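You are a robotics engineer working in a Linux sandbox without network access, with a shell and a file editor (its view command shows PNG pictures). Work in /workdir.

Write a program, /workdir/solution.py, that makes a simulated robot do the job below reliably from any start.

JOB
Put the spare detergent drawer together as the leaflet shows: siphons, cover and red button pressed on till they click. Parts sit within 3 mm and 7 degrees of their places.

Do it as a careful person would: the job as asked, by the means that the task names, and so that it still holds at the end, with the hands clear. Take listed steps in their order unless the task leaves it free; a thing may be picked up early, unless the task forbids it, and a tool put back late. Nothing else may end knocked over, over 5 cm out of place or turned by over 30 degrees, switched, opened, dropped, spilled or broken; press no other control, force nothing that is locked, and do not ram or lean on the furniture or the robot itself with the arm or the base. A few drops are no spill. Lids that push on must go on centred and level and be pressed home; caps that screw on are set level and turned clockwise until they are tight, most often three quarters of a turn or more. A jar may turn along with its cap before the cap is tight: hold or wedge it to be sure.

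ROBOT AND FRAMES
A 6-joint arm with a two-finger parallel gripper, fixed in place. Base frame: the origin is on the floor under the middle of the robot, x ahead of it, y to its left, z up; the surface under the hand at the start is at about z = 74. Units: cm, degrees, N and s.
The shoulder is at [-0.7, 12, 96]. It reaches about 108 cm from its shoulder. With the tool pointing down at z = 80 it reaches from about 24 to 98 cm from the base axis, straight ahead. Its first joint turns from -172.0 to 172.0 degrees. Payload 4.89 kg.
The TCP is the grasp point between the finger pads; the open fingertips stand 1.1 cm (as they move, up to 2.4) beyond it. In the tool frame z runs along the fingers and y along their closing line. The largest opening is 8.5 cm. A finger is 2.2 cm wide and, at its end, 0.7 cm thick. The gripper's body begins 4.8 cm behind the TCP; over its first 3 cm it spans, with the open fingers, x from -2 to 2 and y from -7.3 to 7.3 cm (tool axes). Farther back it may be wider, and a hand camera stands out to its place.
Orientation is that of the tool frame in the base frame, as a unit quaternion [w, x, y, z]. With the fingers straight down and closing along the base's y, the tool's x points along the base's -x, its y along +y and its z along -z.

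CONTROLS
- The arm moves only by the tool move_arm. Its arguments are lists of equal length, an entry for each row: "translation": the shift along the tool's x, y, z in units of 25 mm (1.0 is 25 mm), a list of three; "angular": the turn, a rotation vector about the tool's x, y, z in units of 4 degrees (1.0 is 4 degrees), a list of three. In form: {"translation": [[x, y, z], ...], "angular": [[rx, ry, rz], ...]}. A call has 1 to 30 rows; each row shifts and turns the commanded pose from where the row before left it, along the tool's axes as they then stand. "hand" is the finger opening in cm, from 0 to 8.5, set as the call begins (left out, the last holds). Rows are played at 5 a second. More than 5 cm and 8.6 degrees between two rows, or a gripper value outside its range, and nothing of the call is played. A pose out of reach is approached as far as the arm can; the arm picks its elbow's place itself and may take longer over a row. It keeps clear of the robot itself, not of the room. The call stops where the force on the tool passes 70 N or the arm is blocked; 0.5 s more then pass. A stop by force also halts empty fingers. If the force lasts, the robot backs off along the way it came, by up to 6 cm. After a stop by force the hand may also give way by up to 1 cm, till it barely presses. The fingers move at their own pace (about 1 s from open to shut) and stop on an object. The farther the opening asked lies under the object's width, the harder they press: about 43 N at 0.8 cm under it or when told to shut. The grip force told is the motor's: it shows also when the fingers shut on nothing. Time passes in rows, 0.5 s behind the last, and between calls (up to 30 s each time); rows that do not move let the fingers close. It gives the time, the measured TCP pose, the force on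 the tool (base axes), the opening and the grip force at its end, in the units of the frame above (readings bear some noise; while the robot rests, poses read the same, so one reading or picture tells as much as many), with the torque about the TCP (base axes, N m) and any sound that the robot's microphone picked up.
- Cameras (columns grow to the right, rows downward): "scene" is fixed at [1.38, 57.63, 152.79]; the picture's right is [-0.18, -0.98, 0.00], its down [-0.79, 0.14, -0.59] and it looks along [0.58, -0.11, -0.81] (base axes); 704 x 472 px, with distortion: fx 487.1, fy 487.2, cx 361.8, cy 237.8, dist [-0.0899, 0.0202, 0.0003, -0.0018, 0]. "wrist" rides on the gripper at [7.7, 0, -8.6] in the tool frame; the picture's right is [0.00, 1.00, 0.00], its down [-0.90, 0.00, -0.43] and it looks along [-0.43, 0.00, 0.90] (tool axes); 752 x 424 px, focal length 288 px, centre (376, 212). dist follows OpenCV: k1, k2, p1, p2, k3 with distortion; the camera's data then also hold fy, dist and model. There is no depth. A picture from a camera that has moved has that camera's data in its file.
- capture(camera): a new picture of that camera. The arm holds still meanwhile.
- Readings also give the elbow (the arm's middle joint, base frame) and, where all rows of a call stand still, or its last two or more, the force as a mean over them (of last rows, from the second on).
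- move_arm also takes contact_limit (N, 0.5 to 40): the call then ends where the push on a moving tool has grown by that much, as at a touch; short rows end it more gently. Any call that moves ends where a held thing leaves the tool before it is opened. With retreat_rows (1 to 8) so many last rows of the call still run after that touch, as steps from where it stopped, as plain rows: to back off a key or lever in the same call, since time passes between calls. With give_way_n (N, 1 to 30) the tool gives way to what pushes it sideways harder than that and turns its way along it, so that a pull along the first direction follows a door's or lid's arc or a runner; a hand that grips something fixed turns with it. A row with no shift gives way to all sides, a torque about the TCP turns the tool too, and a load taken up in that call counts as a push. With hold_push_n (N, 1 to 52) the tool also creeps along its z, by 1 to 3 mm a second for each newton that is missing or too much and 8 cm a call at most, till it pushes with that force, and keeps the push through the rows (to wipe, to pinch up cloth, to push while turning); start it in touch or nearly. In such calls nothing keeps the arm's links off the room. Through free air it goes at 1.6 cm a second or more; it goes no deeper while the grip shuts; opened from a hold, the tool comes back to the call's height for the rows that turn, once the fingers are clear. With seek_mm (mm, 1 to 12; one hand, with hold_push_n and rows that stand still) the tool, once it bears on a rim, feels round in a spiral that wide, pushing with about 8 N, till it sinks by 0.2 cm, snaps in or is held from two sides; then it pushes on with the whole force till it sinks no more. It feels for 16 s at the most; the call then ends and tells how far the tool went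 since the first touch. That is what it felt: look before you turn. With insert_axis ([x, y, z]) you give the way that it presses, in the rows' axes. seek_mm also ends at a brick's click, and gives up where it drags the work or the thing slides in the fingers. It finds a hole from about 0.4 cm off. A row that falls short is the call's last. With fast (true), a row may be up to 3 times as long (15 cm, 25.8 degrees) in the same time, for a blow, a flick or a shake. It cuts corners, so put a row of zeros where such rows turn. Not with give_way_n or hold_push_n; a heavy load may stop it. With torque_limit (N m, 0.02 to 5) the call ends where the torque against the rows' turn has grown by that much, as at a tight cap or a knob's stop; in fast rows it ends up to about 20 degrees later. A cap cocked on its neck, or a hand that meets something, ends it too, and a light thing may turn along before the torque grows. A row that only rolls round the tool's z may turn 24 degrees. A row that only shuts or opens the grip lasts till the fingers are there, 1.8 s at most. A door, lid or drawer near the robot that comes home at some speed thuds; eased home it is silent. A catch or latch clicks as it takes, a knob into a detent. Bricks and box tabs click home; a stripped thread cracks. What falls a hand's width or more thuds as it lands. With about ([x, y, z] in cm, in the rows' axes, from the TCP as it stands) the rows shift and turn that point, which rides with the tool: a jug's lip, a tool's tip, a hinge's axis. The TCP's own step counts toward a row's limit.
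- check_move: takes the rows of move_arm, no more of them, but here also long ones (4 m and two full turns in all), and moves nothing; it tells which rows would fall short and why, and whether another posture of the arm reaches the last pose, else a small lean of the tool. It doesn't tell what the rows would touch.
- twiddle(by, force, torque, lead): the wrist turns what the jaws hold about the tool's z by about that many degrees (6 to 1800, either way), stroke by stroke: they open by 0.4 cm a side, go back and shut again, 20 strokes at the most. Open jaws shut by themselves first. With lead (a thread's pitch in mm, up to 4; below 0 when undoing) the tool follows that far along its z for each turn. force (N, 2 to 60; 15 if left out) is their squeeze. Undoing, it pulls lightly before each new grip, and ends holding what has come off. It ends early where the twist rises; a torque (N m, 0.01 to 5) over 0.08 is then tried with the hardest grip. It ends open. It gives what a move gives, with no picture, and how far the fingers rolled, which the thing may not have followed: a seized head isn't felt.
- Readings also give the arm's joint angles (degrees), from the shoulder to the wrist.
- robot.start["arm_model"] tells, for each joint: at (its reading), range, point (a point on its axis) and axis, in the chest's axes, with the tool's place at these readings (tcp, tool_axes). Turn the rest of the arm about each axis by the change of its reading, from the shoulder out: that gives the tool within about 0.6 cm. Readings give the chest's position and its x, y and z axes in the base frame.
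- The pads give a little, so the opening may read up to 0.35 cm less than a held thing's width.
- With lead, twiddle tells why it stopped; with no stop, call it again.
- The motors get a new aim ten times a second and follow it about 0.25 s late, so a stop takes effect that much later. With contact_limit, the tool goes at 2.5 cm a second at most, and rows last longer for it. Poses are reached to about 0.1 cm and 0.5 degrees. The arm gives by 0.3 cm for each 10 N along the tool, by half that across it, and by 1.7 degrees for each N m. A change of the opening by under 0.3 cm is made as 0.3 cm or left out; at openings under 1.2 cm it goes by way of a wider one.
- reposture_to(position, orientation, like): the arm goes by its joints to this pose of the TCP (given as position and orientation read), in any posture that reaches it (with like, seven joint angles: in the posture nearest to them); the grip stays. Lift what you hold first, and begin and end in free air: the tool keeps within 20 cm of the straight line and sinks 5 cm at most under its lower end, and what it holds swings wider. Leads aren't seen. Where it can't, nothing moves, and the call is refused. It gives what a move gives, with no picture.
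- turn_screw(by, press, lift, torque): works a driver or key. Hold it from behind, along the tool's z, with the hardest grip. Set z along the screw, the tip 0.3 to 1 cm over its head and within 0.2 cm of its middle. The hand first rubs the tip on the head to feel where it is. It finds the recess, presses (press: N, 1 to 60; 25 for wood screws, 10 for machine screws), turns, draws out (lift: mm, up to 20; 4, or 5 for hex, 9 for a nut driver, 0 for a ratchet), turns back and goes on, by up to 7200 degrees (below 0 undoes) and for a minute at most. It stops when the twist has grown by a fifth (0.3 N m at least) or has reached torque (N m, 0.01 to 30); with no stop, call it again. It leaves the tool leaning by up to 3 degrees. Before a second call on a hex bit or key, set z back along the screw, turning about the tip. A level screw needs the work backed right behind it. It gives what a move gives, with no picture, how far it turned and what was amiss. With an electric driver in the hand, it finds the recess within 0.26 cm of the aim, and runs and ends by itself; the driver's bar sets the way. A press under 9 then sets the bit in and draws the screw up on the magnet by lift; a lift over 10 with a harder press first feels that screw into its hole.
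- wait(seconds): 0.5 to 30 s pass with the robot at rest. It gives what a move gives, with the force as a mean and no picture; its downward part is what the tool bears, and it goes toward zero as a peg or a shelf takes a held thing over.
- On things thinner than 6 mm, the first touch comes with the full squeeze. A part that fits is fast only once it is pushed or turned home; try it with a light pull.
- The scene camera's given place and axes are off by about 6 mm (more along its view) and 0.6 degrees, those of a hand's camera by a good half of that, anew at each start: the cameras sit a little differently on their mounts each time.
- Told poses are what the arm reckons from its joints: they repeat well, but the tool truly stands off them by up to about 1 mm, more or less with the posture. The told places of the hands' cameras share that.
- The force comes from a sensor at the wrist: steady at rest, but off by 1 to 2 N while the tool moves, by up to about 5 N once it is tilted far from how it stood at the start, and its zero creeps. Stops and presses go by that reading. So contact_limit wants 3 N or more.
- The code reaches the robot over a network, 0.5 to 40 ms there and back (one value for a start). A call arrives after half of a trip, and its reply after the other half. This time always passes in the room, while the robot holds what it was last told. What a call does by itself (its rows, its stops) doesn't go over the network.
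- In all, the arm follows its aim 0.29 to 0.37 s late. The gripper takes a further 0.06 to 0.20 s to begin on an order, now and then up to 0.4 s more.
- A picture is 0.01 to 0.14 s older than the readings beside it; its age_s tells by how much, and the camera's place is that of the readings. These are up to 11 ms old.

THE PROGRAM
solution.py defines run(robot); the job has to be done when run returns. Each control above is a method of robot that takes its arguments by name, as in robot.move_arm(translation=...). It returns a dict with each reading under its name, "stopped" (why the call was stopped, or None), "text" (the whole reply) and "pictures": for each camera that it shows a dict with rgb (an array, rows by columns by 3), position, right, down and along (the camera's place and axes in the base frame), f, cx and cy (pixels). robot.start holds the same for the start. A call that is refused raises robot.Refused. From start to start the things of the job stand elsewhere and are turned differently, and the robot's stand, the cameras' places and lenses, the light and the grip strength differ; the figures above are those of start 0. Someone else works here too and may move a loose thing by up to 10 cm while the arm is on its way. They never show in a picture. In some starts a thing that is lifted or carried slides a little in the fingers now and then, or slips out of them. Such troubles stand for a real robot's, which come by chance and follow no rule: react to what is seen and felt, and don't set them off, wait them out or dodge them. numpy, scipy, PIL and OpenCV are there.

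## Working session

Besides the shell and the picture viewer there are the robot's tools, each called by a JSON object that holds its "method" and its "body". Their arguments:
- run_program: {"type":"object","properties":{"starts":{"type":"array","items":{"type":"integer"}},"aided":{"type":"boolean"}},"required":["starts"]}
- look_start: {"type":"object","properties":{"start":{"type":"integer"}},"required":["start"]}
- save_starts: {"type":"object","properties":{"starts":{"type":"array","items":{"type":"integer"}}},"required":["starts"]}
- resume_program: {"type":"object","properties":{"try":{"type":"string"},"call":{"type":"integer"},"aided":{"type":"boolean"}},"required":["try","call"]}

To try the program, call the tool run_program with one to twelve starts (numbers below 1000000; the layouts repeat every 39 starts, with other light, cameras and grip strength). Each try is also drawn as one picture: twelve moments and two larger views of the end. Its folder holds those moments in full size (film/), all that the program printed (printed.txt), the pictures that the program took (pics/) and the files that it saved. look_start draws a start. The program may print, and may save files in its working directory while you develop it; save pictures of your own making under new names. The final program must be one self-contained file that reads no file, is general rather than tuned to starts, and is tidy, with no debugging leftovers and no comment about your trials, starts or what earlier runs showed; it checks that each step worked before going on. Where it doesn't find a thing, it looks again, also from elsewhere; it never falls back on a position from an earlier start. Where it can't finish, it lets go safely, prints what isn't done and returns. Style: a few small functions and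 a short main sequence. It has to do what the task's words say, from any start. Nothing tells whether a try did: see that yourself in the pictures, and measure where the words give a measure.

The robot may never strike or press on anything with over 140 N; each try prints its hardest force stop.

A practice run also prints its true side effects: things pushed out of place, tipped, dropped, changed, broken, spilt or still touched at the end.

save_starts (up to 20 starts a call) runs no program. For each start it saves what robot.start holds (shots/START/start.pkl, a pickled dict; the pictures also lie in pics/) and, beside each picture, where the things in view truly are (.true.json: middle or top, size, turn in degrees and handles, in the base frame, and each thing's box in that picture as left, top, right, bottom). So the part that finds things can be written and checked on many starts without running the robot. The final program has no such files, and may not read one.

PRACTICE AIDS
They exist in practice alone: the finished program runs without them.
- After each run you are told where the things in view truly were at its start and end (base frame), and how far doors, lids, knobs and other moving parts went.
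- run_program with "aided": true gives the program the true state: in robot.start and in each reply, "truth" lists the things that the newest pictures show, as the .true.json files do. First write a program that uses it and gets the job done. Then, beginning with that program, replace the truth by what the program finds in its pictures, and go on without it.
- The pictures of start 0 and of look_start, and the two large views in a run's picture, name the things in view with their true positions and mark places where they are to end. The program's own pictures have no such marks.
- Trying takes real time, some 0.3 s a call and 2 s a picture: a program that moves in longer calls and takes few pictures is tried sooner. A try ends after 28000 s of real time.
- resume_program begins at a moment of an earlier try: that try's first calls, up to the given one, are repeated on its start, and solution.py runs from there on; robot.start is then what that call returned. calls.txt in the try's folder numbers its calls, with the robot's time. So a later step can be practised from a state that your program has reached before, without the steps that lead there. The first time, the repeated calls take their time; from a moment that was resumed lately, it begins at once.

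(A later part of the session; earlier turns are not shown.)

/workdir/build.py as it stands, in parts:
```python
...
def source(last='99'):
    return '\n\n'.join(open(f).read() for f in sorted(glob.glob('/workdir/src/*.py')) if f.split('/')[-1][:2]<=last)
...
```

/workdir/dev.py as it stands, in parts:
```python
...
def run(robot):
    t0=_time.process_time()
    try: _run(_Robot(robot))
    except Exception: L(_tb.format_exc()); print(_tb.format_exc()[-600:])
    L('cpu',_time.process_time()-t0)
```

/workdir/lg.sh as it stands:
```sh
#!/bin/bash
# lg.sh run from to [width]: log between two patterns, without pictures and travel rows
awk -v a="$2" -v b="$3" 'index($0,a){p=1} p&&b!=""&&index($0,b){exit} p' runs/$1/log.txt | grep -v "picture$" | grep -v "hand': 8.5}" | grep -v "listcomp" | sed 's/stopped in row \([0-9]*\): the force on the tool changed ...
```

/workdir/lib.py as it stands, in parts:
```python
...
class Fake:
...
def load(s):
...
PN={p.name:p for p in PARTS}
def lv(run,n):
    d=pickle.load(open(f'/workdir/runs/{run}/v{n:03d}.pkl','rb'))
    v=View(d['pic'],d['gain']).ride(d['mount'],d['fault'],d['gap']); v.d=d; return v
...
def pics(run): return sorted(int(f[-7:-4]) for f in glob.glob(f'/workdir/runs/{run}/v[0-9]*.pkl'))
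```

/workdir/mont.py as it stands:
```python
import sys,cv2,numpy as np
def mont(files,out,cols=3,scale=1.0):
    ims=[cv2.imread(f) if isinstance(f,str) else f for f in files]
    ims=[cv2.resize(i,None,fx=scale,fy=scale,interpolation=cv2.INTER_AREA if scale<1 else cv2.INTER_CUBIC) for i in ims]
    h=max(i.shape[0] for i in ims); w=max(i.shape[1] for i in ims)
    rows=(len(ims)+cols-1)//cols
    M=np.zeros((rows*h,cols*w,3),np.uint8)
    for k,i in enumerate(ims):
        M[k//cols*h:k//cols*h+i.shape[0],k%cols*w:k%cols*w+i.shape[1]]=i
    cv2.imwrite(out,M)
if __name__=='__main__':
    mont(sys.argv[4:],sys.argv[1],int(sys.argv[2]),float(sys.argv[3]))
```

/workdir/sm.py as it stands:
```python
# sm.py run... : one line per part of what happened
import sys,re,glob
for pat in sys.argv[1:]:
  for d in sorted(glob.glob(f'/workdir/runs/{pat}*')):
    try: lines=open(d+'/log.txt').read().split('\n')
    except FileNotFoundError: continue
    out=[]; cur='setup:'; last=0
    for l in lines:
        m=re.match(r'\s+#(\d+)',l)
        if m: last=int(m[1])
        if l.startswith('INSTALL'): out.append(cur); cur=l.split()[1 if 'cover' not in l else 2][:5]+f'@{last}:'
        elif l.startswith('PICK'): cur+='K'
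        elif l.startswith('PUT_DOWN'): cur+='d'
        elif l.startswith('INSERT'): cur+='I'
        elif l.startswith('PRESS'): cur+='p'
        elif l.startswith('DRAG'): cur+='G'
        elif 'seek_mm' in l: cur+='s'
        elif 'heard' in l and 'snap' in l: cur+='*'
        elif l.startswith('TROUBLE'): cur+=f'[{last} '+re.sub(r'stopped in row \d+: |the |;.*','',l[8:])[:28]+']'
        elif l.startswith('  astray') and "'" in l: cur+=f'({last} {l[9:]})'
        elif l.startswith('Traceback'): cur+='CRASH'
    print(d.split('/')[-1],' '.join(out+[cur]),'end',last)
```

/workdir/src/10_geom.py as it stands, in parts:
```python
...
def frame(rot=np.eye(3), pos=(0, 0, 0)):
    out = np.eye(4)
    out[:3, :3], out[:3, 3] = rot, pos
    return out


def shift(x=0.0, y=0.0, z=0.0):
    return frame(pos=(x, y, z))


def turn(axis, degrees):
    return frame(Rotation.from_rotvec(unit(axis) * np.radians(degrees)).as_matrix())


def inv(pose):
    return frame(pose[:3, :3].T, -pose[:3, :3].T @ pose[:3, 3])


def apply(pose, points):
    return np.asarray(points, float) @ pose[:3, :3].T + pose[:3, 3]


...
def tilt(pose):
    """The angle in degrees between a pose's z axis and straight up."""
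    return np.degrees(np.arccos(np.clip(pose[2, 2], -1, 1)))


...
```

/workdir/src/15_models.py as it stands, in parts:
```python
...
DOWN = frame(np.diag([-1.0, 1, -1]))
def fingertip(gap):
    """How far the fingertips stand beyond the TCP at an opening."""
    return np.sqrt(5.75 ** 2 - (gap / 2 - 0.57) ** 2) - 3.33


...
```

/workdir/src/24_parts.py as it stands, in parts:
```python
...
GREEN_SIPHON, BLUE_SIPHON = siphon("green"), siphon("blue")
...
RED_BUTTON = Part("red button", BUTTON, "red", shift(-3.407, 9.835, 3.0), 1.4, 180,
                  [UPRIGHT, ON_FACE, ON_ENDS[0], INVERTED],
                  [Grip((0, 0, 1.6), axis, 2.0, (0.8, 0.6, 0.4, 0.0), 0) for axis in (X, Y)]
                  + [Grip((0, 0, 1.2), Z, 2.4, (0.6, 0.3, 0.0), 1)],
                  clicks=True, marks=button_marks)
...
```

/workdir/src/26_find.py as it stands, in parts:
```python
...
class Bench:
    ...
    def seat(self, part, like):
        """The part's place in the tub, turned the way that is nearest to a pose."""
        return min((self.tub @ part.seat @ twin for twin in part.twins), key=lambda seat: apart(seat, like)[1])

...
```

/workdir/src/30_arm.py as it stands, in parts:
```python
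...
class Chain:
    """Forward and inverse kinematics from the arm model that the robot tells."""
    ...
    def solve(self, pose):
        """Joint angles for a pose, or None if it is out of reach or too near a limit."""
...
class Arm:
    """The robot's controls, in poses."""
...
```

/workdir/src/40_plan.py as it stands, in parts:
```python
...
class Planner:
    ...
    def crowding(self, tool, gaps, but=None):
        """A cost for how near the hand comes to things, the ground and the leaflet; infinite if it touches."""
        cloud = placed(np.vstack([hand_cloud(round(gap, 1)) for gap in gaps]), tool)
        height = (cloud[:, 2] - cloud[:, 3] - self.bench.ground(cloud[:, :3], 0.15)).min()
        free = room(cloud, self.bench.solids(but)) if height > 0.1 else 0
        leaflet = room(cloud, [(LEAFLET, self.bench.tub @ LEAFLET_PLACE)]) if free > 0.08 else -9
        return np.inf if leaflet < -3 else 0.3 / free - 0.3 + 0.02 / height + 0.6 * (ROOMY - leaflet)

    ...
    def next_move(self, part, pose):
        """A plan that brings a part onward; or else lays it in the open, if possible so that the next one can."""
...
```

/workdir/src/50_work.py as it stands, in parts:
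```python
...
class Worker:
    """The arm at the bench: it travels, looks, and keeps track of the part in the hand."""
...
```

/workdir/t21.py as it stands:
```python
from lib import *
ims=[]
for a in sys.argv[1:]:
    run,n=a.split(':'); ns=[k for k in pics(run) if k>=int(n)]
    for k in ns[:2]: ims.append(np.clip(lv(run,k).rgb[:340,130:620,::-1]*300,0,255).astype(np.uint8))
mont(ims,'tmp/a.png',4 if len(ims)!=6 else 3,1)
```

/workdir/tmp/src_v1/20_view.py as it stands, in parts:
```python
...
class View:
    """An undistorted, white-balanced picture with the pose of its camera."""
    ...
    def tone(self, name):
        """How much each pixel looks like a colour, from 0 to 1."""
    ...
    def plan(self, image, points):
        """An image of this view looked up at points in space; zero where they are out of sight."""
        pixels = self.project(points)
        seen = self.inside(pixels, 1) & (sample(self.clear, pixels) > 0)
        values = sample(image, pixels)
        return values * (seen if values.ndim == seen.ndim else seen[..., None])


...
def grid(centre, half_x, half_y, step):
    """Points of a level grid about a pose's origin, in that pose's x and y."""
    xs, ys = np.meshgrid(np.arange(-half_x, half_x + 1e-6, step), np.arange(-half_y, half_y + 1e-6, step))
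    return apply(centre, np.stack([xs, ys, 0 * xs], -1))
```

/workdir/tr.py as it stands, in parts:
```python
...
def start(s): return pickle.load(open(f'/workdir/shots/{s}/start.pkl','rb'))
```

{"method": "run_program", "body": {"starts": [3,6,7,10,12,13,17,19,20,22,23,24], "aided": true}}

```text
start 3: the program ran to its end; ended at 680 s after 336 calls; force stops 0; side effects: none; picture: runs/016_start3/film.png
truly, at the start (base frame, cm): teal liquid gate middle [56.6, 57.4, 78.0], turned -45.0 degrees; grey powder grille middle [82.1, 12.8, 78.0], turned -45.0 degrees; yellow gel insert middle [64.8, 51.4, 78.0], turned 82.0 degrees; drawer front panel middle [43.1, 36.1, 78.0], turned 87.0 degrees; blue siphon middle [62.7, 43.5, 76.0], turned -77.0 degrees; green siphon middle [76.4, 14.9, 76.0], turned -56.0 degrees; pale blue siphon cover middle [83.8, 26.5, 76.3], turned -45.0 degrees; red release button middle [87.0, 15.4, 76.3], turned 49.0 degrees
truly, at the end (base frame, cm): teal liquid gate middle [70.2, 41.1, 78.4], turned -45.0 degrees; grey powder grille middle [76.3, 38.0, 78.4], turned -45.0 degrees; yellow gel insert middle [63.2, 34.1, 78.4], turned 135.0 degrees; drawer front panel middle [63.5, 29.5, 78.5], turned -45.0 degrees; blue siphon middle [68.2, 30.0, 77.5], turned -56.0 degrees; green siphon middle [72.5, 34.3, 77.5], turned -164.0 degrees; pale blue siphon cover middle [70.4, 32.1, 80.4], turned -45.0 degrees; red release button middle [74.3, 45.2, 79.3], turned 135.0 degrees; detergent drawer tub middle [70.7, 36.7, 77.4], turned -45.0 degrees; drawer work board middle [68.9, 35.0, 75.1], turned -45.0 degrees; drawer leaflet middle [86.7, 55.0, 87.3], turned -41.0 degrees
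The drawer is put together.

start 6: the program ran to its end; ended at 746 s after 366 calls; force stops 0; side effects: none; picture: runs/016_start6/film.png
truly, at the start (base frame, cm): teal liquid gate middle [53.1, 75.0, 78.0], turned -45.0 degrees; grey powder grille middle [78.5, 30.5, 78.0], turned -45.0 degrees; yellow gel insert middle [60.6, 71.3, 78.0], turned 5.0 degrees; drawer front panel middle [50.8, 54.2, 78.4], turned -138.0 degrees; blue siphon middle [50.8, 61.9, 76.0], turned 146.0 degrees; green siphon middle [67.0, 25.1, 74.9], turned 77.0 degrees; pale blue siphon cover middle [80.2, 44.2, 76.3], turned -45.0 degrees; red release button middle [87.3, 41.8, 76.3], turned 51.0 degrees
truly, at the end (base frame, cm): teal liquid gate middle [66.7, 58.8, 78.4], turned -45.0 degrees; grey powder grille middle [72.7, 55.7, 78.4], turned -45.0 degrees; yellow gel insert middle [59.6, 51.9, 78.4], turned -45.0 degrees; drawer front panel middle [59.8, 47.3, 78.5], turned -45.0 degrees; blue siphon middle [64.6, 47.7, 77.5], turned -26.0 degrees; green siphon middle [68.9, 52.0, 77.5], turned 29.0 degrees; pale blue siphon cover middle [66.8, 49.8, 80.4], turned -45.0 degrees; red release button middle [70.8, 62.9, 79.3], turned 135.0 degrees; detergent drawer tub middle [67.1, 54.4, 77.4], turned -45.0 degrees; drawer work board middle [65.4, 52.7, 75.1], turned -45.0 degrees; drawer leaflet middle [83.9, 73.4, 87.3], turned -46.0 degrees
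The drawer is put together.

start 7: the program ran to its end; ended at 1027 s after 498 calls; force stops 0; side effects: none; picture: runs/016_start7/film.png
truly, at the start (base frame, cm): teal liquid gate middle [56.6, 71.5, 78.0], turned -45.0 degrees; grey powder grille middle [82.1, 26.9, 78.0], turned -45.0 degrees; yellow gel insert middle [65.6, 65.1, 78.0], turned -2.0 degrees; drawer front panel middle [38.2, 52.9, 75.8], turned -25.0 degrees; blue siphon middle [56.1, 58.4, 76.0], turned -180.0 degrees; green siphon middle [65.4, 36.8, 76.0], turned 105.0 degrees; pale blue siphon cover middle [86.8, 44.1, 76.3], turned -150.0 degrees; red release button middle [75.9, 34.2, 76.3], turned -99.0 degrees
truly, at the end (base frame, cm): teal liquid gate middle [70.2, 55.2, 78.4], turned -45.0 degrees; grey powder grille middle [76.3, 52.1, 78.4], turned -45.0 degrees; yellow gel insert middle [65.6, 65.1, 78.0], turned -1.0 degrees; drawer front panel middle [38.1, 52.9, 75.8], turned -25.0 degrees; blue siphon middle [68.1, 44.1, 77.5], turned 149.0 degrees; green siphon middle [72.4, 48.4, 77.5], turned 30.0 degrees; pale blue siphon cover middle [70.3, 46.2, 80.4], turned -45.0 degrees; red release button middle [66.8, 27.7, 75.0], turned -81.0 degrees; detergent drawer tub middle [70.6, 50.8, 77.4], turned -45.0 degrees; drawer work board middle [68.9, 49.1, 75.1], turned -45.0 degrees; drawer leaflet middle [87.3, 70.5, 87.3], turned -43.0 degrees
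red button: stopped in row 7: the held thing left the tool; the commanded pose is now the measured one; trying again
red button: stopped in row 7: the held thing left the tool; the commanded pose is now the measured one; trying again
Not done: red button, front panel, yellow insert.

start 10: the program ran to its end; ended at 401 s after 161 calls; force stops 0; side effects: none; picture: runs/016_start10/film.png
truly, at the start (base frame, cm): teal liquid gate middle [42.5, 71.5, 78.0], turned -45.0 degrees; grey powder grille middle [67.9, 27.0, 78.0], turned -45.0 degrees; yellow gel insert middle [48.8, 65.8, 78.0], turned -45.0 degrees; drawer front panel middle [51.3, 35.4, 78.4], turned 141.0 degrees; blue siphon middle [36.9, 61.5, 76.0], turned -42.0 degrees; green siphon middle [63.2, 26.2, 76.0], turned 164.0 degrees; pale blue siphon cover middle [71.3, 39.9, 76.3], turned 128.0 degrees; red release button middle [79.7, 38.8, 76.3], turned -31.0 degrees; detergent drawer tub middle [56.5, 50.9, 77.4], turned -45.0 degrees; drawer work board middle [54.8, 49.2, 75.1], turned -45.0 degrees
truly, at the end (base frame, cm): teal liquid gate middle [42.5, 71.5, 78.0], turned -45.0 degrees; grey powder grille middle [68.0, 27.0, 78.0], turned -45.0 degrees; yellow gel insert middle [48.8, 65.8, 78.0], turned -45.0 degrees; drawer front panel middle [51.3, 35.4, 78.4], turned 141.0 degrees; blue siphon middle [36.7, 61.3, 76.0], turned -118.0 degrees; green siphon middle [63.1, 25.9, 76.0], turned -121.0 degrees; pale blue siphon cover middle [71.3, 39.9, 76.3], turned 128.0 degrees; red release button middle [79.7, 38.8, 76.3], turned -31.0 degrees; detergent drawer tub middle [56.5, 50.9, 77.4], turned -45.0 degrees; drawer work board middle [54.8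, 49.2, 75.1], turned -45.0 degrees; drawer leaflet middle [77.4, 65.8, 87.3], turned -45.0 degrees
green siphon: the fingers met something over the green siphon; trying again
green siphon: the fingers met something over the green siphon; trying again
green siphon: the fingers met something over the green siphon; trying again
green siphon: the fingers met something over the green siphon; trying again
green siphon: the fingers met something over the green siphon; trying again
green siphon: the fingers met something over the green siphon; trying again
green siphon: the fingers met something over the green siphon; trying again
green siphon: the fingers met something over the green siphon; trying again
green siphon: the fingers met something over the green siphon; trying again
green siphon: the fingers met something over the green siphon; trying again
green siphon: the fingers met something over the green siphon; trying again
green siphon: the fingers met something over the green siphon; trying again
Not done: green siphon, blue siphon, grey grille, siphon cover, teal gate, red button, front panel, yellow insert.

start 12: the program ran to its end; ended at 771 s after 371 calls; force stops 0; side effects: none; picture: runs/016_start12/film.png
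truly, at the start (base frame, cm): teal liquid gate middle [46.0, 68.0, 78.0], turned -45.0 degrees; grey powder grille middle [71.5, 23.4, 78.0], turned -45.0 degrees; yellow gel insert middle [48.8, 57.7, 78.0], turned -138.0 degrees; drawer front panel middle [38.5, 54.1, 78.4], turned -45.0 degrees; blue siphon middle [50.6, 68.5, 76.0], turned 79.0 degrees; green siphon middle [44.9, 45.9, 76.0], turned 130.0 degrees; pale blue siphon cover middle [73.2, 37.2, 76.3], turned -45.0 degrees; red release button middle [84.9, 37.3, 76.3], turned -176.0 degrees; detergent drawer tub middle [60.0, 47.4, 77.4], turned -45.0 degrees; drawer work board middle [58.3, 45.6, 75.1], turned -45.0 degrees
truly, at the end (base frame, cm): teal liquid gate middle [59.5, 51.7, 78.4], turned -45.0 degrees; grey powder grille middle [65.6, 48.6, 78.4], turned -45.0 degrees; yellow gel insert middle [52.5, 44.7, 78.4], turned 135.0 degrees; drawer front panel middle [52.8, 40.1, 78.5], turned -45.0 degrees; blue siphon middle [57.5, 40.6, 77.5], turned -112.0 degrees; green siphon middle [61.8, 44.9, 77.5], turned 173.0 degrees; pale blue siphon cover middle [59.7, 42.7, 80.4], turned -45.0 degrees; red release button middle [63.6, 55.8, 79.3], turned -45.0 degrees; detergent drawer tub middle [60.0, 47.4, 77.4], turned -45.0 degrees; drawer work board middle [58.3, 45.6, 75.1], turned -45.0 degrees; drawer leaflet middle [83.8, 59.9, 87.3], turned -45.0 degrees
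front panel: stopped in row 5: the held thing left the tool; the commanded pose is now the measured one; trying again
The drawer is put together.

start 13: the program ran to its end; ended at 1095 s after 523 calls; force stops 0; side effects: none; picture: runs/016_start13/film.png
truly, at the start (base frame, cm): teal liquid gate middle [56.6, 71.5, 78.0], turned -45.0 degrees; grey powder grille middle [82.1, 27.0, 78.0], turned -45.0 degrees; yellow gel insert middle [67.1, 63.7, 78.0], turned -152.0 degrees; drawer front panel middle [49.1, 57.6, 78.4], turned -45.0 degrees; blue siphon middle [57.7, 62.7, 76.0], turned -64.0 degrees; green siphon middle [61.8, 40.1, 76.0], turned -160.0 degrees; pale blue siphon cover middle [87.6, 41.5, 76.3], turned -45.0 degrees; red release button middle [92.7, 29.8, 76.3], turned -32.0 degrees
truly, at the end (base frame, cm): teal liquid gate middle [70.2, 55.2, 78.4], turned -45.0 degrees; grey powder grille middle [76.3, 52.2, 78.4], turned -45.0 degrees; yellow gel insert middle [67.2, 63.7, 78.0], turned -152.0 degrees; drawer front panel middle [49.1, 57.6, 78.4], turned -45.0 degrees; blue siphon middle [68.2, 44.1, 77.5], turned 60.0 degrees; green siphon middle [72.5, 48.4, 77.5], turned 174.0 degrees; pale blue siphon cover middle [70.4, 46.3, 80.4], turned -45.0 degrees; red release button middle [57.7, 26.7, 75.2], turned -30.0 degrees; detergent drawer tub middle [70.7, 50.9, 77.4], turned -45.0 degrees; drawer work board middle [68.9, 49.2, 75.1], turned -45.0 degrees; drawer leaflet middle [80.8, 74.5, 87.3], turned -44.0 degrees
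Not done: red button, front panel, yellow insert.

start 17: the program ran to its end; ended at 183 s after 80 calls; force stops 0; side effects: none; picture: runs/016_start17/film.png
truly, at the start (base frame, cm): teal liquid gate middle [56.6, 64.4, 78.0], turned -45.0 degrees; grey powder grille middle [82.1, 19.9, 78.0], turned -45.0 degrees; yellow gel insert middle [64.5, 55.6, 78.0], turned -72.0 degrees; drawer front panel middle [42.8, 43.3, 77.3], turned 154.0 degrees; blue siphon middle [62.7, 63.9, 76.0], turned 155.0 degrees; green siphon middle [76.7, 23.6, 76.0], turned 67.0 degrees; pale blue siphon cover middle [85.3, 29.0, 76.3], turned -131.0 degrees; red release button middle [97.6, 27.6, 76.3], turned 168.0 degrees; drawer work board middle [68.9, 42.1, 75.1], turned -45.0 degrees; detergent drawer tub middle [70.7, 43.8, 77.4], turned -45.0 degrees
truly, at the end (base frame, cm): teal liquid gate middle [56.6, 64.4, 78.0], turned -45.0 degrees; grey powder grille middle [82.1, 19.9, 78.0], turned -45.0 degrees; yellow gel insert middle [64.5, 55.6, 78.0], turned -72.0 degrees; drawer front panel middle [42.8, 43.3, 77.3], turned 154.0 degrees; blue siphon middle [62.6, 63.6, 76.0], turned -129.0 degrees; green siphon middle [72.4, 41.4, 77.5], turned 157.0 degrees; pale blue siphon cover middle [85.3, 29.0, 76.3], turned -131.0 degrees; red release button middle [97.6, 27.6, 76.3], turned 168.0 degrees; detergent drawer tub middle [70.6, 43.8, 77.4], turned -45.0 degrees; drawer work board middle [68.9, 42.1, 75.1], turned -45.0 degrees; drawer leaflet middle [89.2, 61.1, 87.3], turned -48.0 degrees
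, in review
    pose, merit = self.bench.search(part, views, around)
                  ~~~~~~~~~~~~~~~~~^^^^^^^^^^^^^^^^^^^^^
  File "solution.py", line 799, in search
    found = [self.locate(part, views, place) for place in self.sightings(part, views)
                                                          ~~~~~~~~~~~~~~^^^^^^^^^^^^^
  File "solution.py", line 741, in sightings
    score = cv2.GaussianBlur((found / (seen + 0.3)).astype(np.float32), (0, 0), 0.8 * part.radius)
                             ^^^^^^^^^^^^^^^^^^^^^^^^^^^^^
AttributeError: 'float' object has no attribute 'astype'

start 19: the program ran to its end; ended at 708 s after 350 calls; force stops 0; side effects: none; picture: runs/016_start19/film.png
truly, at the start (base frame, cm): teal liquid gate middle [46.0, 68.0, 78.0], turned -45.0 degrees; grey powder grille middle [71.5, 23.4, 78.0], turned -45.0 degrees; yellow gel insert middle [54.5, 60.5, 78.0], turned -145.0 degrees; drawer front panel middle [31.4, 49.5, 78.0], turned -10.0 degrees; blue siphon middle [41.2, 58.6, 76.0], turned 128.0 degrees; green siphon middle [55.2, 24.5, 74.9], turned -79.0 degrees; pale blue siphon cover middle [72.3, 37.1, 76.3], turned 122.0 degrees; red release button middle [81.2, 33.4, 76.3], turned -78.0 degrees; detergent drawer tub middle [60.1, 47.3, 77.4], turned -45.0 degrees; drawer work board middle [58.3, 45.6, 75.1], turned -45.0 degrees
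truly, at the end (base frame, cm): teal liquid gate middle [59.6, 51.8, 78.4], turned -45.0 degrees; grey powder grille middle [65.7, 48.6, 78.4], turned -45.0 degrees; yellow gel insert middle [52.6, 44.7, 78.4], turned 135.0 degrees; drawer front panel middle [52.8, 40.1, 78.5], turned -45.0 degrees; blue siphon middle [57.5, 40.6, 77.5], turned 166.0 degrees; green siphon middle [61.9, 44.9, 77.5], turned -105.0 degrees; pale blue siphon cover middle [59.7, 42.7, 80.4], turned 135.0 degrees; red release button middle [63.7, 55.8, 79.3], turned -45.0 degrees; detergent drawer tub middle [60.1, 47.4, 77.4], turned -45.0 degrees; drawer work board middle [58.3, 45.6, 75.1], turned -45.0 degrees; drawer leaflet middle [80.6, 58.4, 87.3], turned -45.0 degrees
green siphon: stopped in row 8: the held thing left the tool; the commanded pose is now the measured one; trying again
The drawer is put together.

start 20: the program ran to its end; ended at 52 s after 28 calls; force stops 0; side effects: none; picture: runs/016_start20/film.png
truly, at the start (base frame, cm): teal liquid gate middle [46.0, 68.0, 78.0], turned -45.0 degrees; grey powder grille middle [71.5, 23.4, 78.0], turned -45.0 degrees; yellow gel insert middle [42.1, 59.9, 78.0], turned 43.0 degrees; drawer front panel middle [32.0, 46.3, 77.3], turned -71.0 degrees; blue siphon middle [48.3, 58.6, 76.0], turned -2.0 degrees; green siphon middle [57.3, 19.8, 74.9], turned -76.0 degrees; pale blue siphon cover middle [75.5, 34.1, 76.3], turned 35.0 degrees; red release button middle [87.5, 34.4, 76.3], turned 95.0 degrees
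truly, at the end (base frame, cm): teal liquid gate middle [46.0, 68.0, 78.0], turned -45.0 degrees; grey powder grille middle [71.5, 23.4, 78.0], turned -45.0 degrees; yellow gel insert middle [42.1, 59.9, 78.0], turned 43.0 degrees; drawer front panel middle [32.0, 46.3, 77.3], turned -71.0 degrees; blue siphon middle [48.3, 58.4, 76.0], turned -77.0 degrees; green siphon middle [57.3, 19.8, 74.9], turned -76.0 degrees; pale blue siphon cover middle [75.5, 34.1, 76.3], turned 35.0 degrees; red release button middle [87.5, 34.4, 76.3], turned 95.0 degrees; detergent drawer tub middle [60.1, 47.3, 77.4], turned -45.0 degrees; drawer work board middle [58.3, 45.6, 75.1], turned -45.0 degrees
, in review
    pose, merit = self.bench.search(part, views, around)
                  ~~~~~~~~~~~~~~~~~^^^^^^^^^^^^^^^^^^^^^
  File "solution.py", line 799, in search
    found = [self.locate(part, views, place) for place in self.sightings(part, views)
                                                          ~~~~~~~~~~~~~~^^^^^^^^^^^^^
  File "solution.py", line 741, in sightings
    score = cv2.GaussianBlur((found / (seen + 0.3)).astype(np.float32), (0, 0), 0.8 * part.radius)
                             ^^^^^^^^^^^^^^^^^^^^^^^^^^^^^
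AttributeError: 'float' object has no attribute 'astype'

start 22: the program ran to its end; ended at 172 s after 78 calls; force stops 0; side effects: none; picture: runs/016_start22/film.png
truly, at the start (base frame, cm): teal liquid gate middle [60.2, 60.9, 78.0], turned -45.0 degrees; grey powder grille middle [85.6, 16.3, 78.0], turned -45.0 degrees; yellow gel insert middle [66.5, 55.2, 78.0], turned -45.0 degrees; drawer front panel middle [40.4, 43.4, 75.8], turned -77.0 degrees; blue siphon middle [89.4, 36.4, 76.0], turned 142.0 degrees; green siphon middle [67.2, 19.3, 74.9], turned -35.0 degrees; pale blue siphon cover middle [84.6, 27.3, 76.3], turned -138.0 degrees; red release button middle [99.8, 24.5, 76.3], turned 132.0 degrees; drawer work board middle [72.5, 38.5, 75.1], turned -45.0 degrees; detergent drawer tub middle [74.2, 40.3, 77.4], turned -45.0 degrees
truly, at the end (base frame, cm): teal liquid gate middle [60.2, 60.9, 78.0], turned -45.0 degrees; grey powder grille middle [85.6, 16.3, 78.0], turned -45.0 degrees; yellow gel insert middle [66.5, 55.2, 78.0], turned -45.0 degrees; drawer front panel middle [40.4, 43.4, 75.8], turned -77.0 degrees; blue siphon middle [89.4, 36.4, 76.0], turned 142.0 degrees; green siphon middle [76.0, 37.8, 77.5], turned 173.0 degrees; pale blue siphon cover middle [84.6, 27.3, 76.3], turned -138.0 degrees; red release button middle [99.8, 24.5, 76.3], turned 132.0 degrees; detergent drawer tub middle [74.2, 40.2, 77.4], turned -45.0 degrees; drawer work board middle [72.5, 38.5, 75.1], turned -45.0 degrees; drawer leaflet middle [90.0, 59.2, 87.3], turned -50.0 degrees
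, in review
    pose, merit = self.bench.search(part, views, around)
                  ~~~~~~~~~~~~~~~~~^^^^^^^^^^^^^^^^^^^^^
  File "solution.py", line 799, in search
    found = [self.locate(part, views, place) for place in self.sightings(part, views)
                                                          ~~~~~~~~~~~~~~^^^^^^^^^^^^^
  File "solution.py", line 741, in sightings
    score = cv2.GaussianBlur((found / (seen + 0.3)).astype(np.float32), (0, 0), 0.8 * part.radius)
                             ^^^^^^^^^^^^^^^^^^^^^^^^^^^^^
AttributeError: 'float' object has no attribute 'astype'

start 23: the program ran to its end; ended at 729 s after 363 calls; force stops 0; side effects: none; picture: runs/016_start23/film.png
truly, at the start (base frame, cm): teal liquid gate middle [53.1, 60.9, 78.0], turned -45.0 degrees; grey powder grille middle [78.6, 16.3, 78.0], turned -45.0 degrees; yellow gel insert middle [50.3, 54.0, 78.0], turned 131.0 degrees; drawer front panel middle [39.4, 40.3, 75.2], turned -48.0 degrees; blue siphon middle [57.2, 51.5, 76.0], turned -174.0 degrees; green siphon middle [60.7, 16.1, 74.9], turned 168.0 degrees; pale blue siphon cover middle [80.3, 30.1, 76.3], turned -45.0 degrees; red release button middle [88.0, 28.8, 76.3], turned -23.0 degrees; detergent drawer tub middle [67.1, 40.3, 77.4], turned -45.0 degrees; drawer work board middle [65.4, 38.5, 75.1], turned -45.0 degrees
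truly, at the end (base frame, cm): teal liquid gate middle [66.8, 44.6, 78.4], turned -45.0 degrees; grey powder grille middle [72.8, 41.6, 78.4], turned -45.0 degrees; yellow gel insert middle [59.7, 37.8, 78.4], turned 135.0 degrees; drawer front panel middle [60.0, 33.1, 78.5], turned -45.0 degrees; blue siphon middle [64.7, 33.5, 77.5], turned 104.0 degrees; green siphon middle [69.0, 37.9, 77.5], turned -162.0 degrees; pale blue siphon cover middle [66.9, 35.7, 80.4], turned -45.0 degrees; red release button middle [70.8, 48.7, 79.3], turned -45.0 degrees; detergent drawer tub middle [67.2, 40.3, 77.4], turned -45.0 degrees; drawer work board middle [65.4, 38.5, 75.1], turned -45.0 degrees; drawer leaflet middle [79.6, 61.8, 87.3], turned -48.0 degrees
green siphon: stopped in row 5: the held thing left the tool; the commanded pose is now the measured one; trying again
The drawer is put together.

start 24: the program ran to its end; ended at 190 s after 79 calls; force stops 0; side effects: none; picture: runs/016_start24/film.png
truly, at the start (base frame, cm): teal liquid gate middle [56.6, 64.4, 78.0], turned -45.0 degrees; grey powder grille middle [82.1, 19.9, 78.0], turned -45.0 degrees; yellow gel insert middle [61.9, 54.5, 78.0], turned 21.0 degrees; drawer front panel middle [44.4, 42.9, 78.0], turned -79.0 degrees; blue siphon middle [67.6, 61.1, 76.0], turned -116.0 degrees; green siphon middle [72.2, 13.9, 74.9], turned 177.0 degrees; pale blue siphon cover middle [80.7, 31.7, 76.3], turned -41.0 degrees; red release button middle [94.6, 32.3, 76.3], turned 78.0 degrees; drawer work board middle [68.9, 42.1, 75.1], turned -45.0 degrees; detergent drawer tub middle [70.7, 43.8, 77.4], turned -45.0 degrees
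truly, at the end (base frame, cm): teal liquid gate middle [56.6, 64.4, 78.0], turned -45.0 degrees; grey powder grille middle [82.1, 19.9, 78.0], turned -45.0 degrees; yellow gel insert middle [61.9, 54.5, 78.0], turned 21.0 degrees; drawer front panel middle [44.4, 42.9, 78.0], turned -79.0 degrees; blue siphon middle [67.6, 61.1, 76.0], turned -116.0 degrees; green siphon middle [72.4, 41.3, 77.5], turned -144.0 degrees; pale blue siphon cover middle [80.7, 31.7, 76.3], turned -41.0 degrees; red release button middle [94.6, 32.3, 76.3], turned 78.0 degrees; detergent drawer tub middle [70.6, 43.8, 77.4], turned -45.0 degrees; drawer work board middle [68.9, 42.1, 75.1], turned -45.0 degrees; drawer leaflet middle [85.7, 65.8, 87.3], turned -45.0 degrees
, in review
    pose, merit = self.bench.search(part, views, around)
                  ~~~~~~~~~~~~~~~~~^^^^^^^^^^^^^^^^^^^^^
  File "solution.py", line 799, in search
    found = [self.locate(part, views, place) for place in self.sightings(part, views)
                                                          ~~~~~~~~~~~~~~^^^^^^^^^^^^^
  File "solution.py", line 741, in sightings
    score = cv2.GaussianBlur((found / (seen + 0.3)).astype(np.float32), (0, 0), 0.8 * part.radius)
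                             ^^^^^^^^^^^^^^^^^^^^^^^^^^^^^
AttributeError: 'float' object has no attribute 'astype'
```

```bash
cd /workdir; python sm.py 016
```

```text
016_start10 setup: green@28:K[38 fingers met something over g]K[49 fingers met something over g]K[60 fingers met something over g]K[71 fingers met something over g]K[82 fingers met something over g]K[93 fingers met something over g]K[104 fingers met something over g]K[115 fingers met something over g]K[126 fingers met something over g]K[137 fingers met something over g]K[148 fingers met something over g]K[159 fingers met something over g] end 161
016_start12 setup: green@28:KdKdKIp* blue@95:KdKdKIp* grey@171:KI cover@197:KIp* teal@225:KI red@254:KIp* front@288:K[302 held thing left tool]KIs yello@334:KI end 371
016_start13 setup: green@28:KdKdKIp* blue@95:KdKIp* grey@145:KI cover@175:KdKIp* teal@222:KI red@250:KdKdKdKdKdKdKdKdKdKdKdKd end 523
016_start17 setup: green@28:KdKIp* blue@79:CRASH end 80
016_start19 setup: green@28:Kd[40 held thing left tool]KdKIp* blue@99:KdKIp* grey@155:KI cover@185:KIp* teal@214:KI red@242:KIp* front@275:KIs yello@313:KI end 350
016_start20 setup: green@28:CRASH end 28
016_start22 setup: green@28:KdKIp* blue@77:CRASH end 78
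016_start23 setup: green@28:Kd[40 held thing left tool]KdKIp* blue@95:KdKIp* grey@152:KI cover@182:KIp* teal@208:KI red@236:KIp* front@272:KdKI yello@327:KI end 363
016_start24 setup: green@28:KdKIp* blue@78:CRASH end 79
016_start3 setup: green@28:KdKdKIp* blue@96:KdKIp* grey@152:KI cover@180:KIp* teal@209:KI red@237:KIp* front@270:KIs yello@300:KI end 336
016_start6 setup: green@28:KdKIp* blue@78:KdKdKIp* grey@154:KI cover@188:KIp* teal@217:KI red@246:KdKIp* front@301:KIs yello@331:KI end 366
016_start7 setup: green@28:KdKIp* blue@76:KdKIp* grey@130:KI cover@164:KdKIp* teal@212:KI red@240:KdKdKdKdKdKdK[386 held thing left tool]KdKdKdKdK[489 held thing left tool] end 498
```

```bash
cd /workdir; for s in 17 20 22 24; do echo == $s; grep "locate front" runs/016_start$s/log.txt | cut -c1-140; done; echo; ./lg.sh 016_start10 "INSTALL green" "" 150 | head -14; echo; ./lg.sh 016_start13 "INSTALL red" "" 150 | grep "locate\|plan red.*w\|in hand" | head -14;  echo; ./lg.sh 016_start7 "INSTALL red" "" 150 | grep "locate\|plan red.*w\|in hand" | head -14
```

```text
== 17
  locate front panel 0.66 [-19.46 -18.9    2.17] tilt 0.1 yaw -162 vs truth [-0.15  0.15 -0.02] tilt 0
  locate front panel 0.67 [-19.42 -18.89   2.17] tilt 0.3 yaw -161 vs truth [-0.12  0.13 -0.02] tilt 0
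  locate front panel 0.54 [  8.39 -41.32   6.8 ] tilt 89.4 yaw -130 vs truth [  3.61 -35.4    4.61] tilt 0
== 20
  locate front panel 0.18 [ -3.44 -46.59  -7.59] tilt 86.3 yaw -8 vs truth [ -8.21 -30.32  -9.81] tilt 0
  locate front panel 0.69 [-19.17 -19.39   2.3 ] tilt 0.6 yaw -26 vs truth [-0.07  0.03  0.08] tilt 0
  locate front panel 0.73 [ -1.62 -41.48   6.76] tilt 90.0 yaw 90 vs truth [ -3.3  -28.01   4.54] tilt 0
== 22
  locate front panel 0.84 [-26.26 -20.51   0.7 ] tilt 95.8 yaw -32 vs truth [-0.19  0.09 -0.05] tilt 94
  locate front panel 0.52 [  4.11 -41.96   6.79] tilt 83.2 yaw -176 vs truth [  6.19 -36.54   6.04] tilt 94
== 24
  locate front panel 0.70 [-18.01 -18.05   2.96] tilt 7.1 yaw -34 vs truth [-0.18  0.1   0.01] tilt 8
  locate front panel 0.64 [ -6.26 -41.98   6.69] tilt 94.3 yaw 4 vs truth [ -8.84 -25.11   3.75] tilt 8
  locate front panel 0.67 [-18.03 -18.06   2.89] tilt 6.5 yaw -34 vs truth [-0.21  0.1  -0.05] tilt 8
  locate front panel 0.54 [  8.85 -41.46   6.86] tilt 90.3 yaw 51 vs truth [  2.19 -35.46   3.91] tilt 8

INSTALL green siphon
  locate green siphon 0.78 [ 22.3  -11.76   0.89] tilt 86.3 yaw 118 vs truth [ 0.07 -0.02 -0.01] tilt 86
  plan green siphon None
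  plan green siphon w2.0 open 3.4 lean 41->45 tip [ 0.   -0.07  2.25] side [-0. -0.  1.] to [ 24.   -25.    -1.11]
PICK green siphon
   #33 t100 30r h3.4 -> [ 23.76 -10.81  10.5 ] tilt 37.1 F[1. 1. 0.] gap 3.43/0  
   #34 t101 4r h3.4 -> [ 23.99 -10.86   9.31] tilt 41.3 F[1. 1. 0.] gap 3.43/0  
   #35 t103 3r cl8 -> [ 24.03 -10.89   6.7 ] tilt 40.8 F[1. 2. 0.] gap 3.43/0  
  fit[pick] green siphon share 0.52 moved [ 0.01  0.02 -0.17] [-0.1 -0.  -0. ] vs truth [-0.09  0.04 -0.  ] tilt 86
   #37 t105 4r {} -> [ 23.79 -10.89   6.14] tilt 41.0 F[1. 1. 0.] gap 3.43/0  
   #38 t106 7r cl7 -> [ 23.78 -10.89   5.86] tilt 40.9 F[0. 1. 1.] gap 3.43/0 touch r3
TROUBLE the fingers met something over the green siphon
   #39 t107 4r {} -> [ 23.81 -10.96  10.38] tilt 41.0 F[ 0.  1. -1.] gap 3.43/0  
  locate green siphon 0.77 [ 22.29 -11.76   0.93] tilt 86.4 yaw 118 vs truth [ 0.06 -0.01  0.02] tilt 86

  locate red button 0.78 [30.49  1.99  1.25] tilt 0.7 yaw -167 vs truth [0.05 0.03 0.04] tilt 0
  plan red button w2.0 open 3.4 lean 15->15 tip [ 0.   -0.21  0.83] side [-0.  0.  1.] to [  8.   -25.    -1.09]
  in hand [ 0.02 -0.03 -0.02] [-0.   0.2  0. ] vs truth [0.04 0.08 0.09] tilt 0
  locate red button 0.85 [  8.04 -25.07   0.14] tilt 0.8 yaw -166 vs truth [0.03 0.01 0.01] tilt 0
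  plan red button w2.0 open 3.4 lean 0->0 tip [0.  0.  0.8] side [-0.  0.  1.] to [  8.   -25.    -1.09]
  in hand [-0.11  0.04 -0.02] [-0.  0.  0.] vs truth [ 0.1  -0.01 -0.06] tilt 0
  locate front panel 0.12 [  0.29 -49.97  -9.95] tilt 8.6 yaw -140 vs truth [-14.46 -43.1  -13.28] tilt 0
  locate red button 0.84 [  7.97 -25.01   0.15] tilt 0.7 yaw -164 vs truth [0.02 0.   0.02] tilt 0
  plan red button w2.0 open 3.4 lean 0->0 tip [0.  0.  0.8] side [0. 0. 1.] to [  8.   -25.    -1.09]
  in hand [-0.02  0.02 -0.03] [-0.   0.8  0. ] vs truth [0.09 0.   0.01] tilt 0
  locate front panel 0.14 [ -0.24 -49.91  -9.6 ] tilt 10.2 yaw -144 vs truth [-14.8  -42.67 -12.93] tilt 0
  locate red button 0.84 [  7.96 -24.99   0.16] tilt 0.6 yaw -164 vs truth [0.03 0.02 0.04] tilt 0
  plan red button w2.0 open 3.4 lean 0->0 tip [0.  0.  0.8] side [-0.  0.  1.] to [  8.   -25.    -1.09]
  in hand [-0.1   0.03  0.  ] [-0.   0.5  0. ] vs truth [ 0.1  -0.03 -0.04] tilt 0

  locate red button 0.77 [15.53 -6.73  1.2 ] tilt 1.9 yaw 125 vs truth [ 0.15 -0.02  0.03] tilt 0
  plan red button w2.0 open 3.4 lean 0->0 tip [0.  0.  0.8] side [0. 0. 1.] to [  8.  -25.   -1.1]
  in hand [ 0.04 -0.01  0.04] [-0.  0.  0.] vs truth [0.15 0.05 0.02] tilt 0
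  locate front panel 0.30 [  8.3  -41.44   6.61] tilt 87.1 yaw 118 vs truth [  8.27 -38.12   5.93] tilt 100
  locate red button 0.83 [  8.04 -25.02   0.08] tilt 1.1 yaw 134 vs truth [ 0.11 -0.03  0.  ] tilt 0
  plan red button w2.0 open 3.4 lean 0->0 tip [0.  0.  0.8] side [-0. -0.  1.] to [  8.  -25.   -1.1]
  in hand [0.06 0.01 0.01] [-0.  -0.6  0. ] vs truth [ 0.13 -0.02 -0.  ] tilt 0
  locate front panel 0.33 [ 16.47 -40.02   2.12] tilt 17.9 yaw 180 vs truth [ 15.05 -42.9    1.44] tilt 100
  locate red button 0.80 [  7.99 -25.05   0.07] tilt 1.0 yaw 134 vs truth [ 0.06 -0.03 -0.01] tilt 0
  plan red button w2.0 open 3.4 lean 0->0 tip [0.  0.  0.8] side [ 0. -0.  1.] to [  8.  -25.   -1.1]
  in hand [-0.06 -0.01 -0.03] [ 0.  -0.2 -0. ] vs truth [ 0.16 -0.04  0.  ] tilt 0
  locate front panel 0.47 [  9.06 -41.98   6.95] tilt 85.7 yaw -20 vs truth [  8.43 -39.04   6.27] tilt 100
  locate red button 0.82 [  7.97 -25.03   0.09] tilt 1.2 yaw 134 vs truth [0.06 0.   0.02] tilt 0
  plan red button w2.0 open 3.4 lean 0->0 tip [0.  0.  0.8] side [0. 0. 1.] to [  8.  -25.   -1.1]
```

```bash
cd /workdir; cat > t22.py <<'E'
from lib import *
def state(run,n):
    n=[k for k in pics(run) if k>=n][0]; d=lv(run,n).d; s=run.split('start')[1]
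    st=pickle.load(open(f'shots/{s}/start.pkl','rb')); arm=Arm(Fake(st)); w=Worker(arm,d['tub']); w.bench.poses={PN[k]:v for k,v in d['poses'].items()}; return w
def show(w,r):
    return r and f'w{r.width} lean {180-tilt(r.source@r.grasp):.0f}->{180-tilt(r.target@r.grasp):.0f} tip {apply(r.grasp,(0,0,fingertip(r.width))).round(1)} to {apply(inv(w.bench.tub),r.target[:3,3]).round(1)}'
if __name__=='__main__':
    w=state('016_start10',36); print({p.name:apply(inv(w.bench.tub)@x,p.shape.middle).round(1).tolist() for p,x in w.bench.poses.items()})
    p=w.planner.next_move(GREEN_SIPHON,w.bench.poses[GREEN_SIPHON]); print(show(w,p))
    for k in np.arange(0,4.1,1): print(k,w.planner.crowding(shift(z=k)@p.source@p.grasp,(3.4,),GREEN_SIPHON))
    w=state('016_start13',275); part=RED_BUTTON; print({p.name:apply(inv(w.bench.tub)@x,p.shape.middle).round(1).tolist() for p,x in w.bench.poses.items()})
    for yaw in range(0,360,90):
        t=w.bench.tub@part.seat@shift(z=0.95+fingertip(2))@turn(Z,yaw)@DOWN
        print(yaw,t[:3,3],w.arm.chain.solve(t),w.arm.chain.solve(shift(z=9)@t),w.planner.crowding(t,(2,2.7),part))
    print(w.arm.chain.limits)
E
python t22.py; grep -B3 -m1 "locate front panel 0.73" runs/016_start20/log.txt | cut -c1-100; python t21.py 016_start20:25 016_start17:70
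```

```text
{'green siphon': [22.3, -11.8, 0.9], 'blue siphon': [-21.3, -5.2, 1.1], 'siphon cover': [18.2, 3.8, 1.3], 'teal gate': [-24.5, 5.8, 3.1], 'red button': [25.0, 9.1, 1.2], 'yellow insert': [-16.0, 6.3, 3.0], 'front panel': [7.2, -13.5, 3.3]}
w2.0 lean 41->45 tip [ 0.  -0.1  2.3] to [ 24.  -25.   -1.1]
0.0 0.6312079371378927
1.0 0.016698176421069404
2.0 0.009100275844487212
3.0 0.006254425829582765
4.0 0.004764473517859569
{'yellow insert': [-11.6, 7.9, 2.9], 'front panel': [-20.1, -9.3, 3.3], 'green siphon': [3.0, 0.9, 2.4], 'blue siphon': [3.0, -5.3, 2.4], 'grey grille': [3.0, 6.2, 3.3], 'siphon cover': [3.0, -2.2, 5.2], 'teal gate': [-3.4, 4.0, 3.3], 'red button': [8.0, -25.0, 0.2]}
0 [74.357 59.366 81.442] [32.45  72.232  0.    22.623 94.896 89.958 77.547] None inf
90 [74.357 59.366 81.442] [ 32.447  72.299   0.     22.475  94.765  89.974 -12.456] None 1.1684739963848503
180 [74.357 59.366 81.442] [  32.46    72.327    0.      22.422   94.757   90.023 -102.443] None inf
270 [74.357 59.366 81.442] [ 32.463  72.26    0.     22.57   94.888  90.007 167.56 ] None 1.1684739963848503
[[-170.  170.]
 [ -95.  112.]
 [   0.    0.]
 [   2.  164.]
 [ -66.  273.]
 [-170.  170.]
 [-175.  175.]]
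  locate grey grille 0.65 [24.96 -7.62  2.95] tilt 1.5 yaw -180 vs truth [-0.06  0.03  0.02] tilt 2
  locate front panel 0.18 [ -3.44 -46.59  -7.59] tilt 86.3 yaw -8 vs truth [ -8.21 -30.32  -9.81] ti
  locate front panel 0.69 [-19.17 -19.39   2.3 ] tilt 0.6 yaw -26 vs truth [-0.07  0.03  0.08] tilt 
  locate front panel 0.73 [ -1.62 -41.48   6.76] tilt 90.0 yaw 90 vs truth [ -3.3  -28.01   4.54] ti
```

View /workdir/start0/pics/000_scene.png

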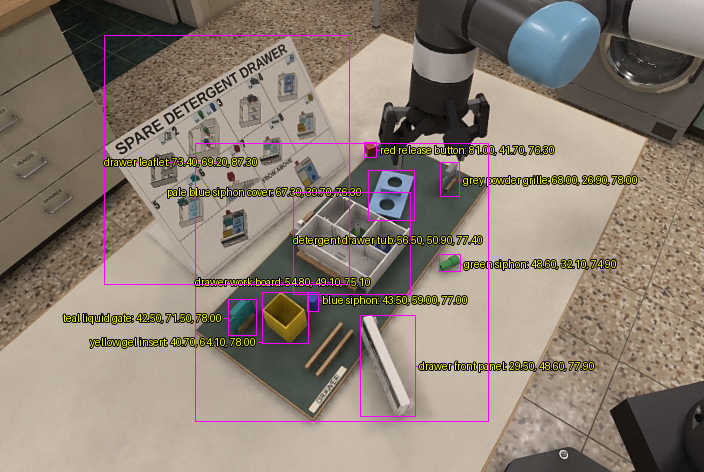

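```bash
cd /workdir; for r in runs/01[3-6]*; do awk -v r=$r '/^PICK/{p=$2;k=0} /hand.: [0-9.]*}/&&k==0&&/ 1r /&&/gap [0-9.]*\/[1-9]/{k=1;t0=substr($2,2); split($0,a,"[][]"); s=a[2]} /left the tool/&&/#/&&!/INJ/{split($0,a,"[][]"); print substr(r,6),p,"dt",substr($2,2)-t0,"from",s,"at",a[2]}' $r/log.txt; done; grep "locate grey" runs/016_start10/log.txt | head -3; cat > t23.py <<'E'
from lib import *
out=[]
for s in range(39):
    st=pickle.load(open(f'shots/{s}/start.pkl','rb')); v=View(st['pictures']['scene'])
    T={t['name']:t for f in glob.glob(f'shots/{s}/pics/*.true.json') for t in (lambda j: j if isinstance(j,list) else j['things'])(json.load(open(f)))}
    g=np.array(T['teal liquid gate']['centre']) if 'teal liquid gate' in T else None
    if g is None: continue
    tub=frame(pos=(g[0]+14.05,g[1]-20.6,74))@turn(Z,-45)
    pts=grid(tub@shift(0,-35,0),25,20,0.5); im=v.plan(v.tone('pale'),pts); prof=np.median(im,axis=1)
    ys=np.arange(-55,-14.9,0.5); k=len(ys)-8
    while k>0 and prof[k]>0.5: k-=1
    out.append((s,ys[k],round(np.hypot(*(apply(tub,RED_BUTTON.seat[:3,3])[:2]-(-0.7,12))),0)))
print([(a,float(b),float(c)) for a,b,c in out])
E
python t23.py
```

```text
013_start2 green dt 7 from   0.85 -15.33   2.73 at  14.64 -21.72  11.97
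013_start2 blue dt 10 from -21.32   0.86   2.71 at  23.48 -23.51   5.35
013_start2 front dt 2 from  15.57 -24.73   6.64 at  15.59 -24.72  14.3 
014_start1 blue dt 10 from  25.42 -24.68   1.58 at  22.81 -26.19   5.29
015_start12 grey dt 2 from  12.52 -24.16   1.28 at  12.53 -24.15   8.88
016_start12 front dt 1 from -20.06  -9.82   7.75 at -20.07  -9.8   13.48
016_start19 green dt 5 from  13.39 -16.6    1.54 at  16.43 -19.68  12.3 
016_start23 green dt 4 from  11.95 -18.63   1.59 at  13.66 -19.91  11.14
016_start7 red dt 2 from   7.89 -25.02   2.05 at   7.99 -25.05  11.01
016_start7 red dt 2 from   7.96 -25.07   2.12 at   7.97 -25.09  11.  
  locate grey grille 0.26 [25.37 -7.59  1.25] tilt 1.8 yaw -179 vs truth [ 0.38 -0.35 -1.65] tilt 2
  locate grey grille 0.24 [  6.58 -12.75   4.11] tilt 8.8 yaw -172 vs truth [-16.53   9.32   1.21] tilt 2
  locate grey grille 0.25 [  8.21 -12.57   4.  ] tilt 7.9 yaw -174 vs truth [-15.25   8.29   1.1 ] tilt 2
[(0, -55.0, 78.0), (1, -45.0, 77.0), (2, -40.0, 79.0), (3, -42.0, 83.0), (4, -42.0, 84.0), (5, -41.0, 78.0), (6, -41.0, 89.0), (7, -43.0, 90.0), (8, -42.0, 80.0), (9, -41.0, 84.0), (10, -38.0, 78.0), (11, -42.0, 80.0), (12, -22.0, 79.0), (13, -48.0, 90.0), (14, -41.0, 83.0), (15, -42.5, 79.0), (16, -32.0, 86.0), (17, -40.5, 86.0), (18, -37.0, 88.0), (19, -18.5, 79.0), (20, -43.5, 79.0), (21, -42.5, 75.0), (22, -30.0, 88.0), (23, -25.5, 82.0), (24, -43.0, 86.0), (25, -42.5, 79.0), (26, -29.5, 89.0), (27, -39.5, 85.0), (28, -34.0, 79.0), (29, -36.0, 89.0), (30, -41.5, 83.0), (31, -37.0, 83.0), (32, -40.5, 83.0), (33, -42.0, 93.0), (34, -37.0, 89.0), (35, -41.0, 86.0), (36, -41.5, 85.0), (37, -47.5, 85.0), (38, -41.5, 83.0)]
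```

```bash
cd /workdir; cat > t24.py <<'E'
from lib import *
st=pickle.load(open('shots/33/start.pkl','rb')); arm=Arm(Fake(st)); c=arm.chain
print(c.rest); print(c.points.round(1)); print(c.axes.round(2)); print(c.tool[:3,3])
for z in (80,82,87,90):
    for lean in (0,8,15):
        r=70
        while c.solve(frame(pos=(r-0.7,12,z))@turn(Y,-lean)@DOWN) is not None: r+=0.5
        print(z,lean,r-0.5,end=' | ')
    print()
for s in (33,26,29,34,7):
    T={t['name']:t for f in glob.glob(f'shots/{s}/pics/*.true.json') for t in (lambda j: j if isinstance(j,list) else j['things'])(json.load(open(f)))}
    st=pickle.load(open(f'shots/{s}/start.pkl','rb')); sh=Chain(st).points[0]
    g=np.array(T['teal liquid gate']['centre']); tub=frame(pos=(g[0]+14.05,g[1]-20.6,74))@turn(Z,-45); print(s,tub[:2,3],sh,np.linalg.norm(apply(tub,RED_BUTTON.seat[:3,3])[:2]-sh[:2]))
E
python t24.py
```

```text
[  0.11  13.26   0.    96.8  109.96  90.01   0.1 ]
[[  6.    0.   96. ]
 [  6.   13.8  96. ]
 [  6.   13.8  96. ]
 [ 15.8   0.7 137.4]
 [ 52.6   0.8 123.9]
 [ 52.6  13.5 123.9]
 [ 62.5  13.5 113.9]]
[[ 0.  0.  1.]
 [-0.  1.  0.]
 [ 0.  0.  0.]
 [-0.  1.  0.]
 [ 0. -1.  0.]
 [-1. -0.  0.]
 [-0. -0. -1.]]
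[62.51 13.5  99.69]
80 0 97.5 | 80 8 101.0 | 80 15 103.5 | 
82 0 97.0 | 82 8 100.5 | 82 15 103.5 | 
87 0 96.5 | 87 8 100.0 | 87 15 103.0 | 
90 0 95.5 | 90 8 99.5 | 90 15 102.5 | 
33 [77.75 43.8 ] [ 6.    0.   95.99] 92.99101406791682
26 [67.05 54.3 ] [ 6.02  0.01 96.02] 91.38865761523866
29 [67.15 54.4 ] [ 6.    0.01 96.01] 91.54441495846748
34 [67.15 54.4 ] [ 6.   -0.01 96.01] 91.55834451543967
7 [70.65 50.9 ] [ 5.99 -0.01 96.  ] 91.77290927505075
```

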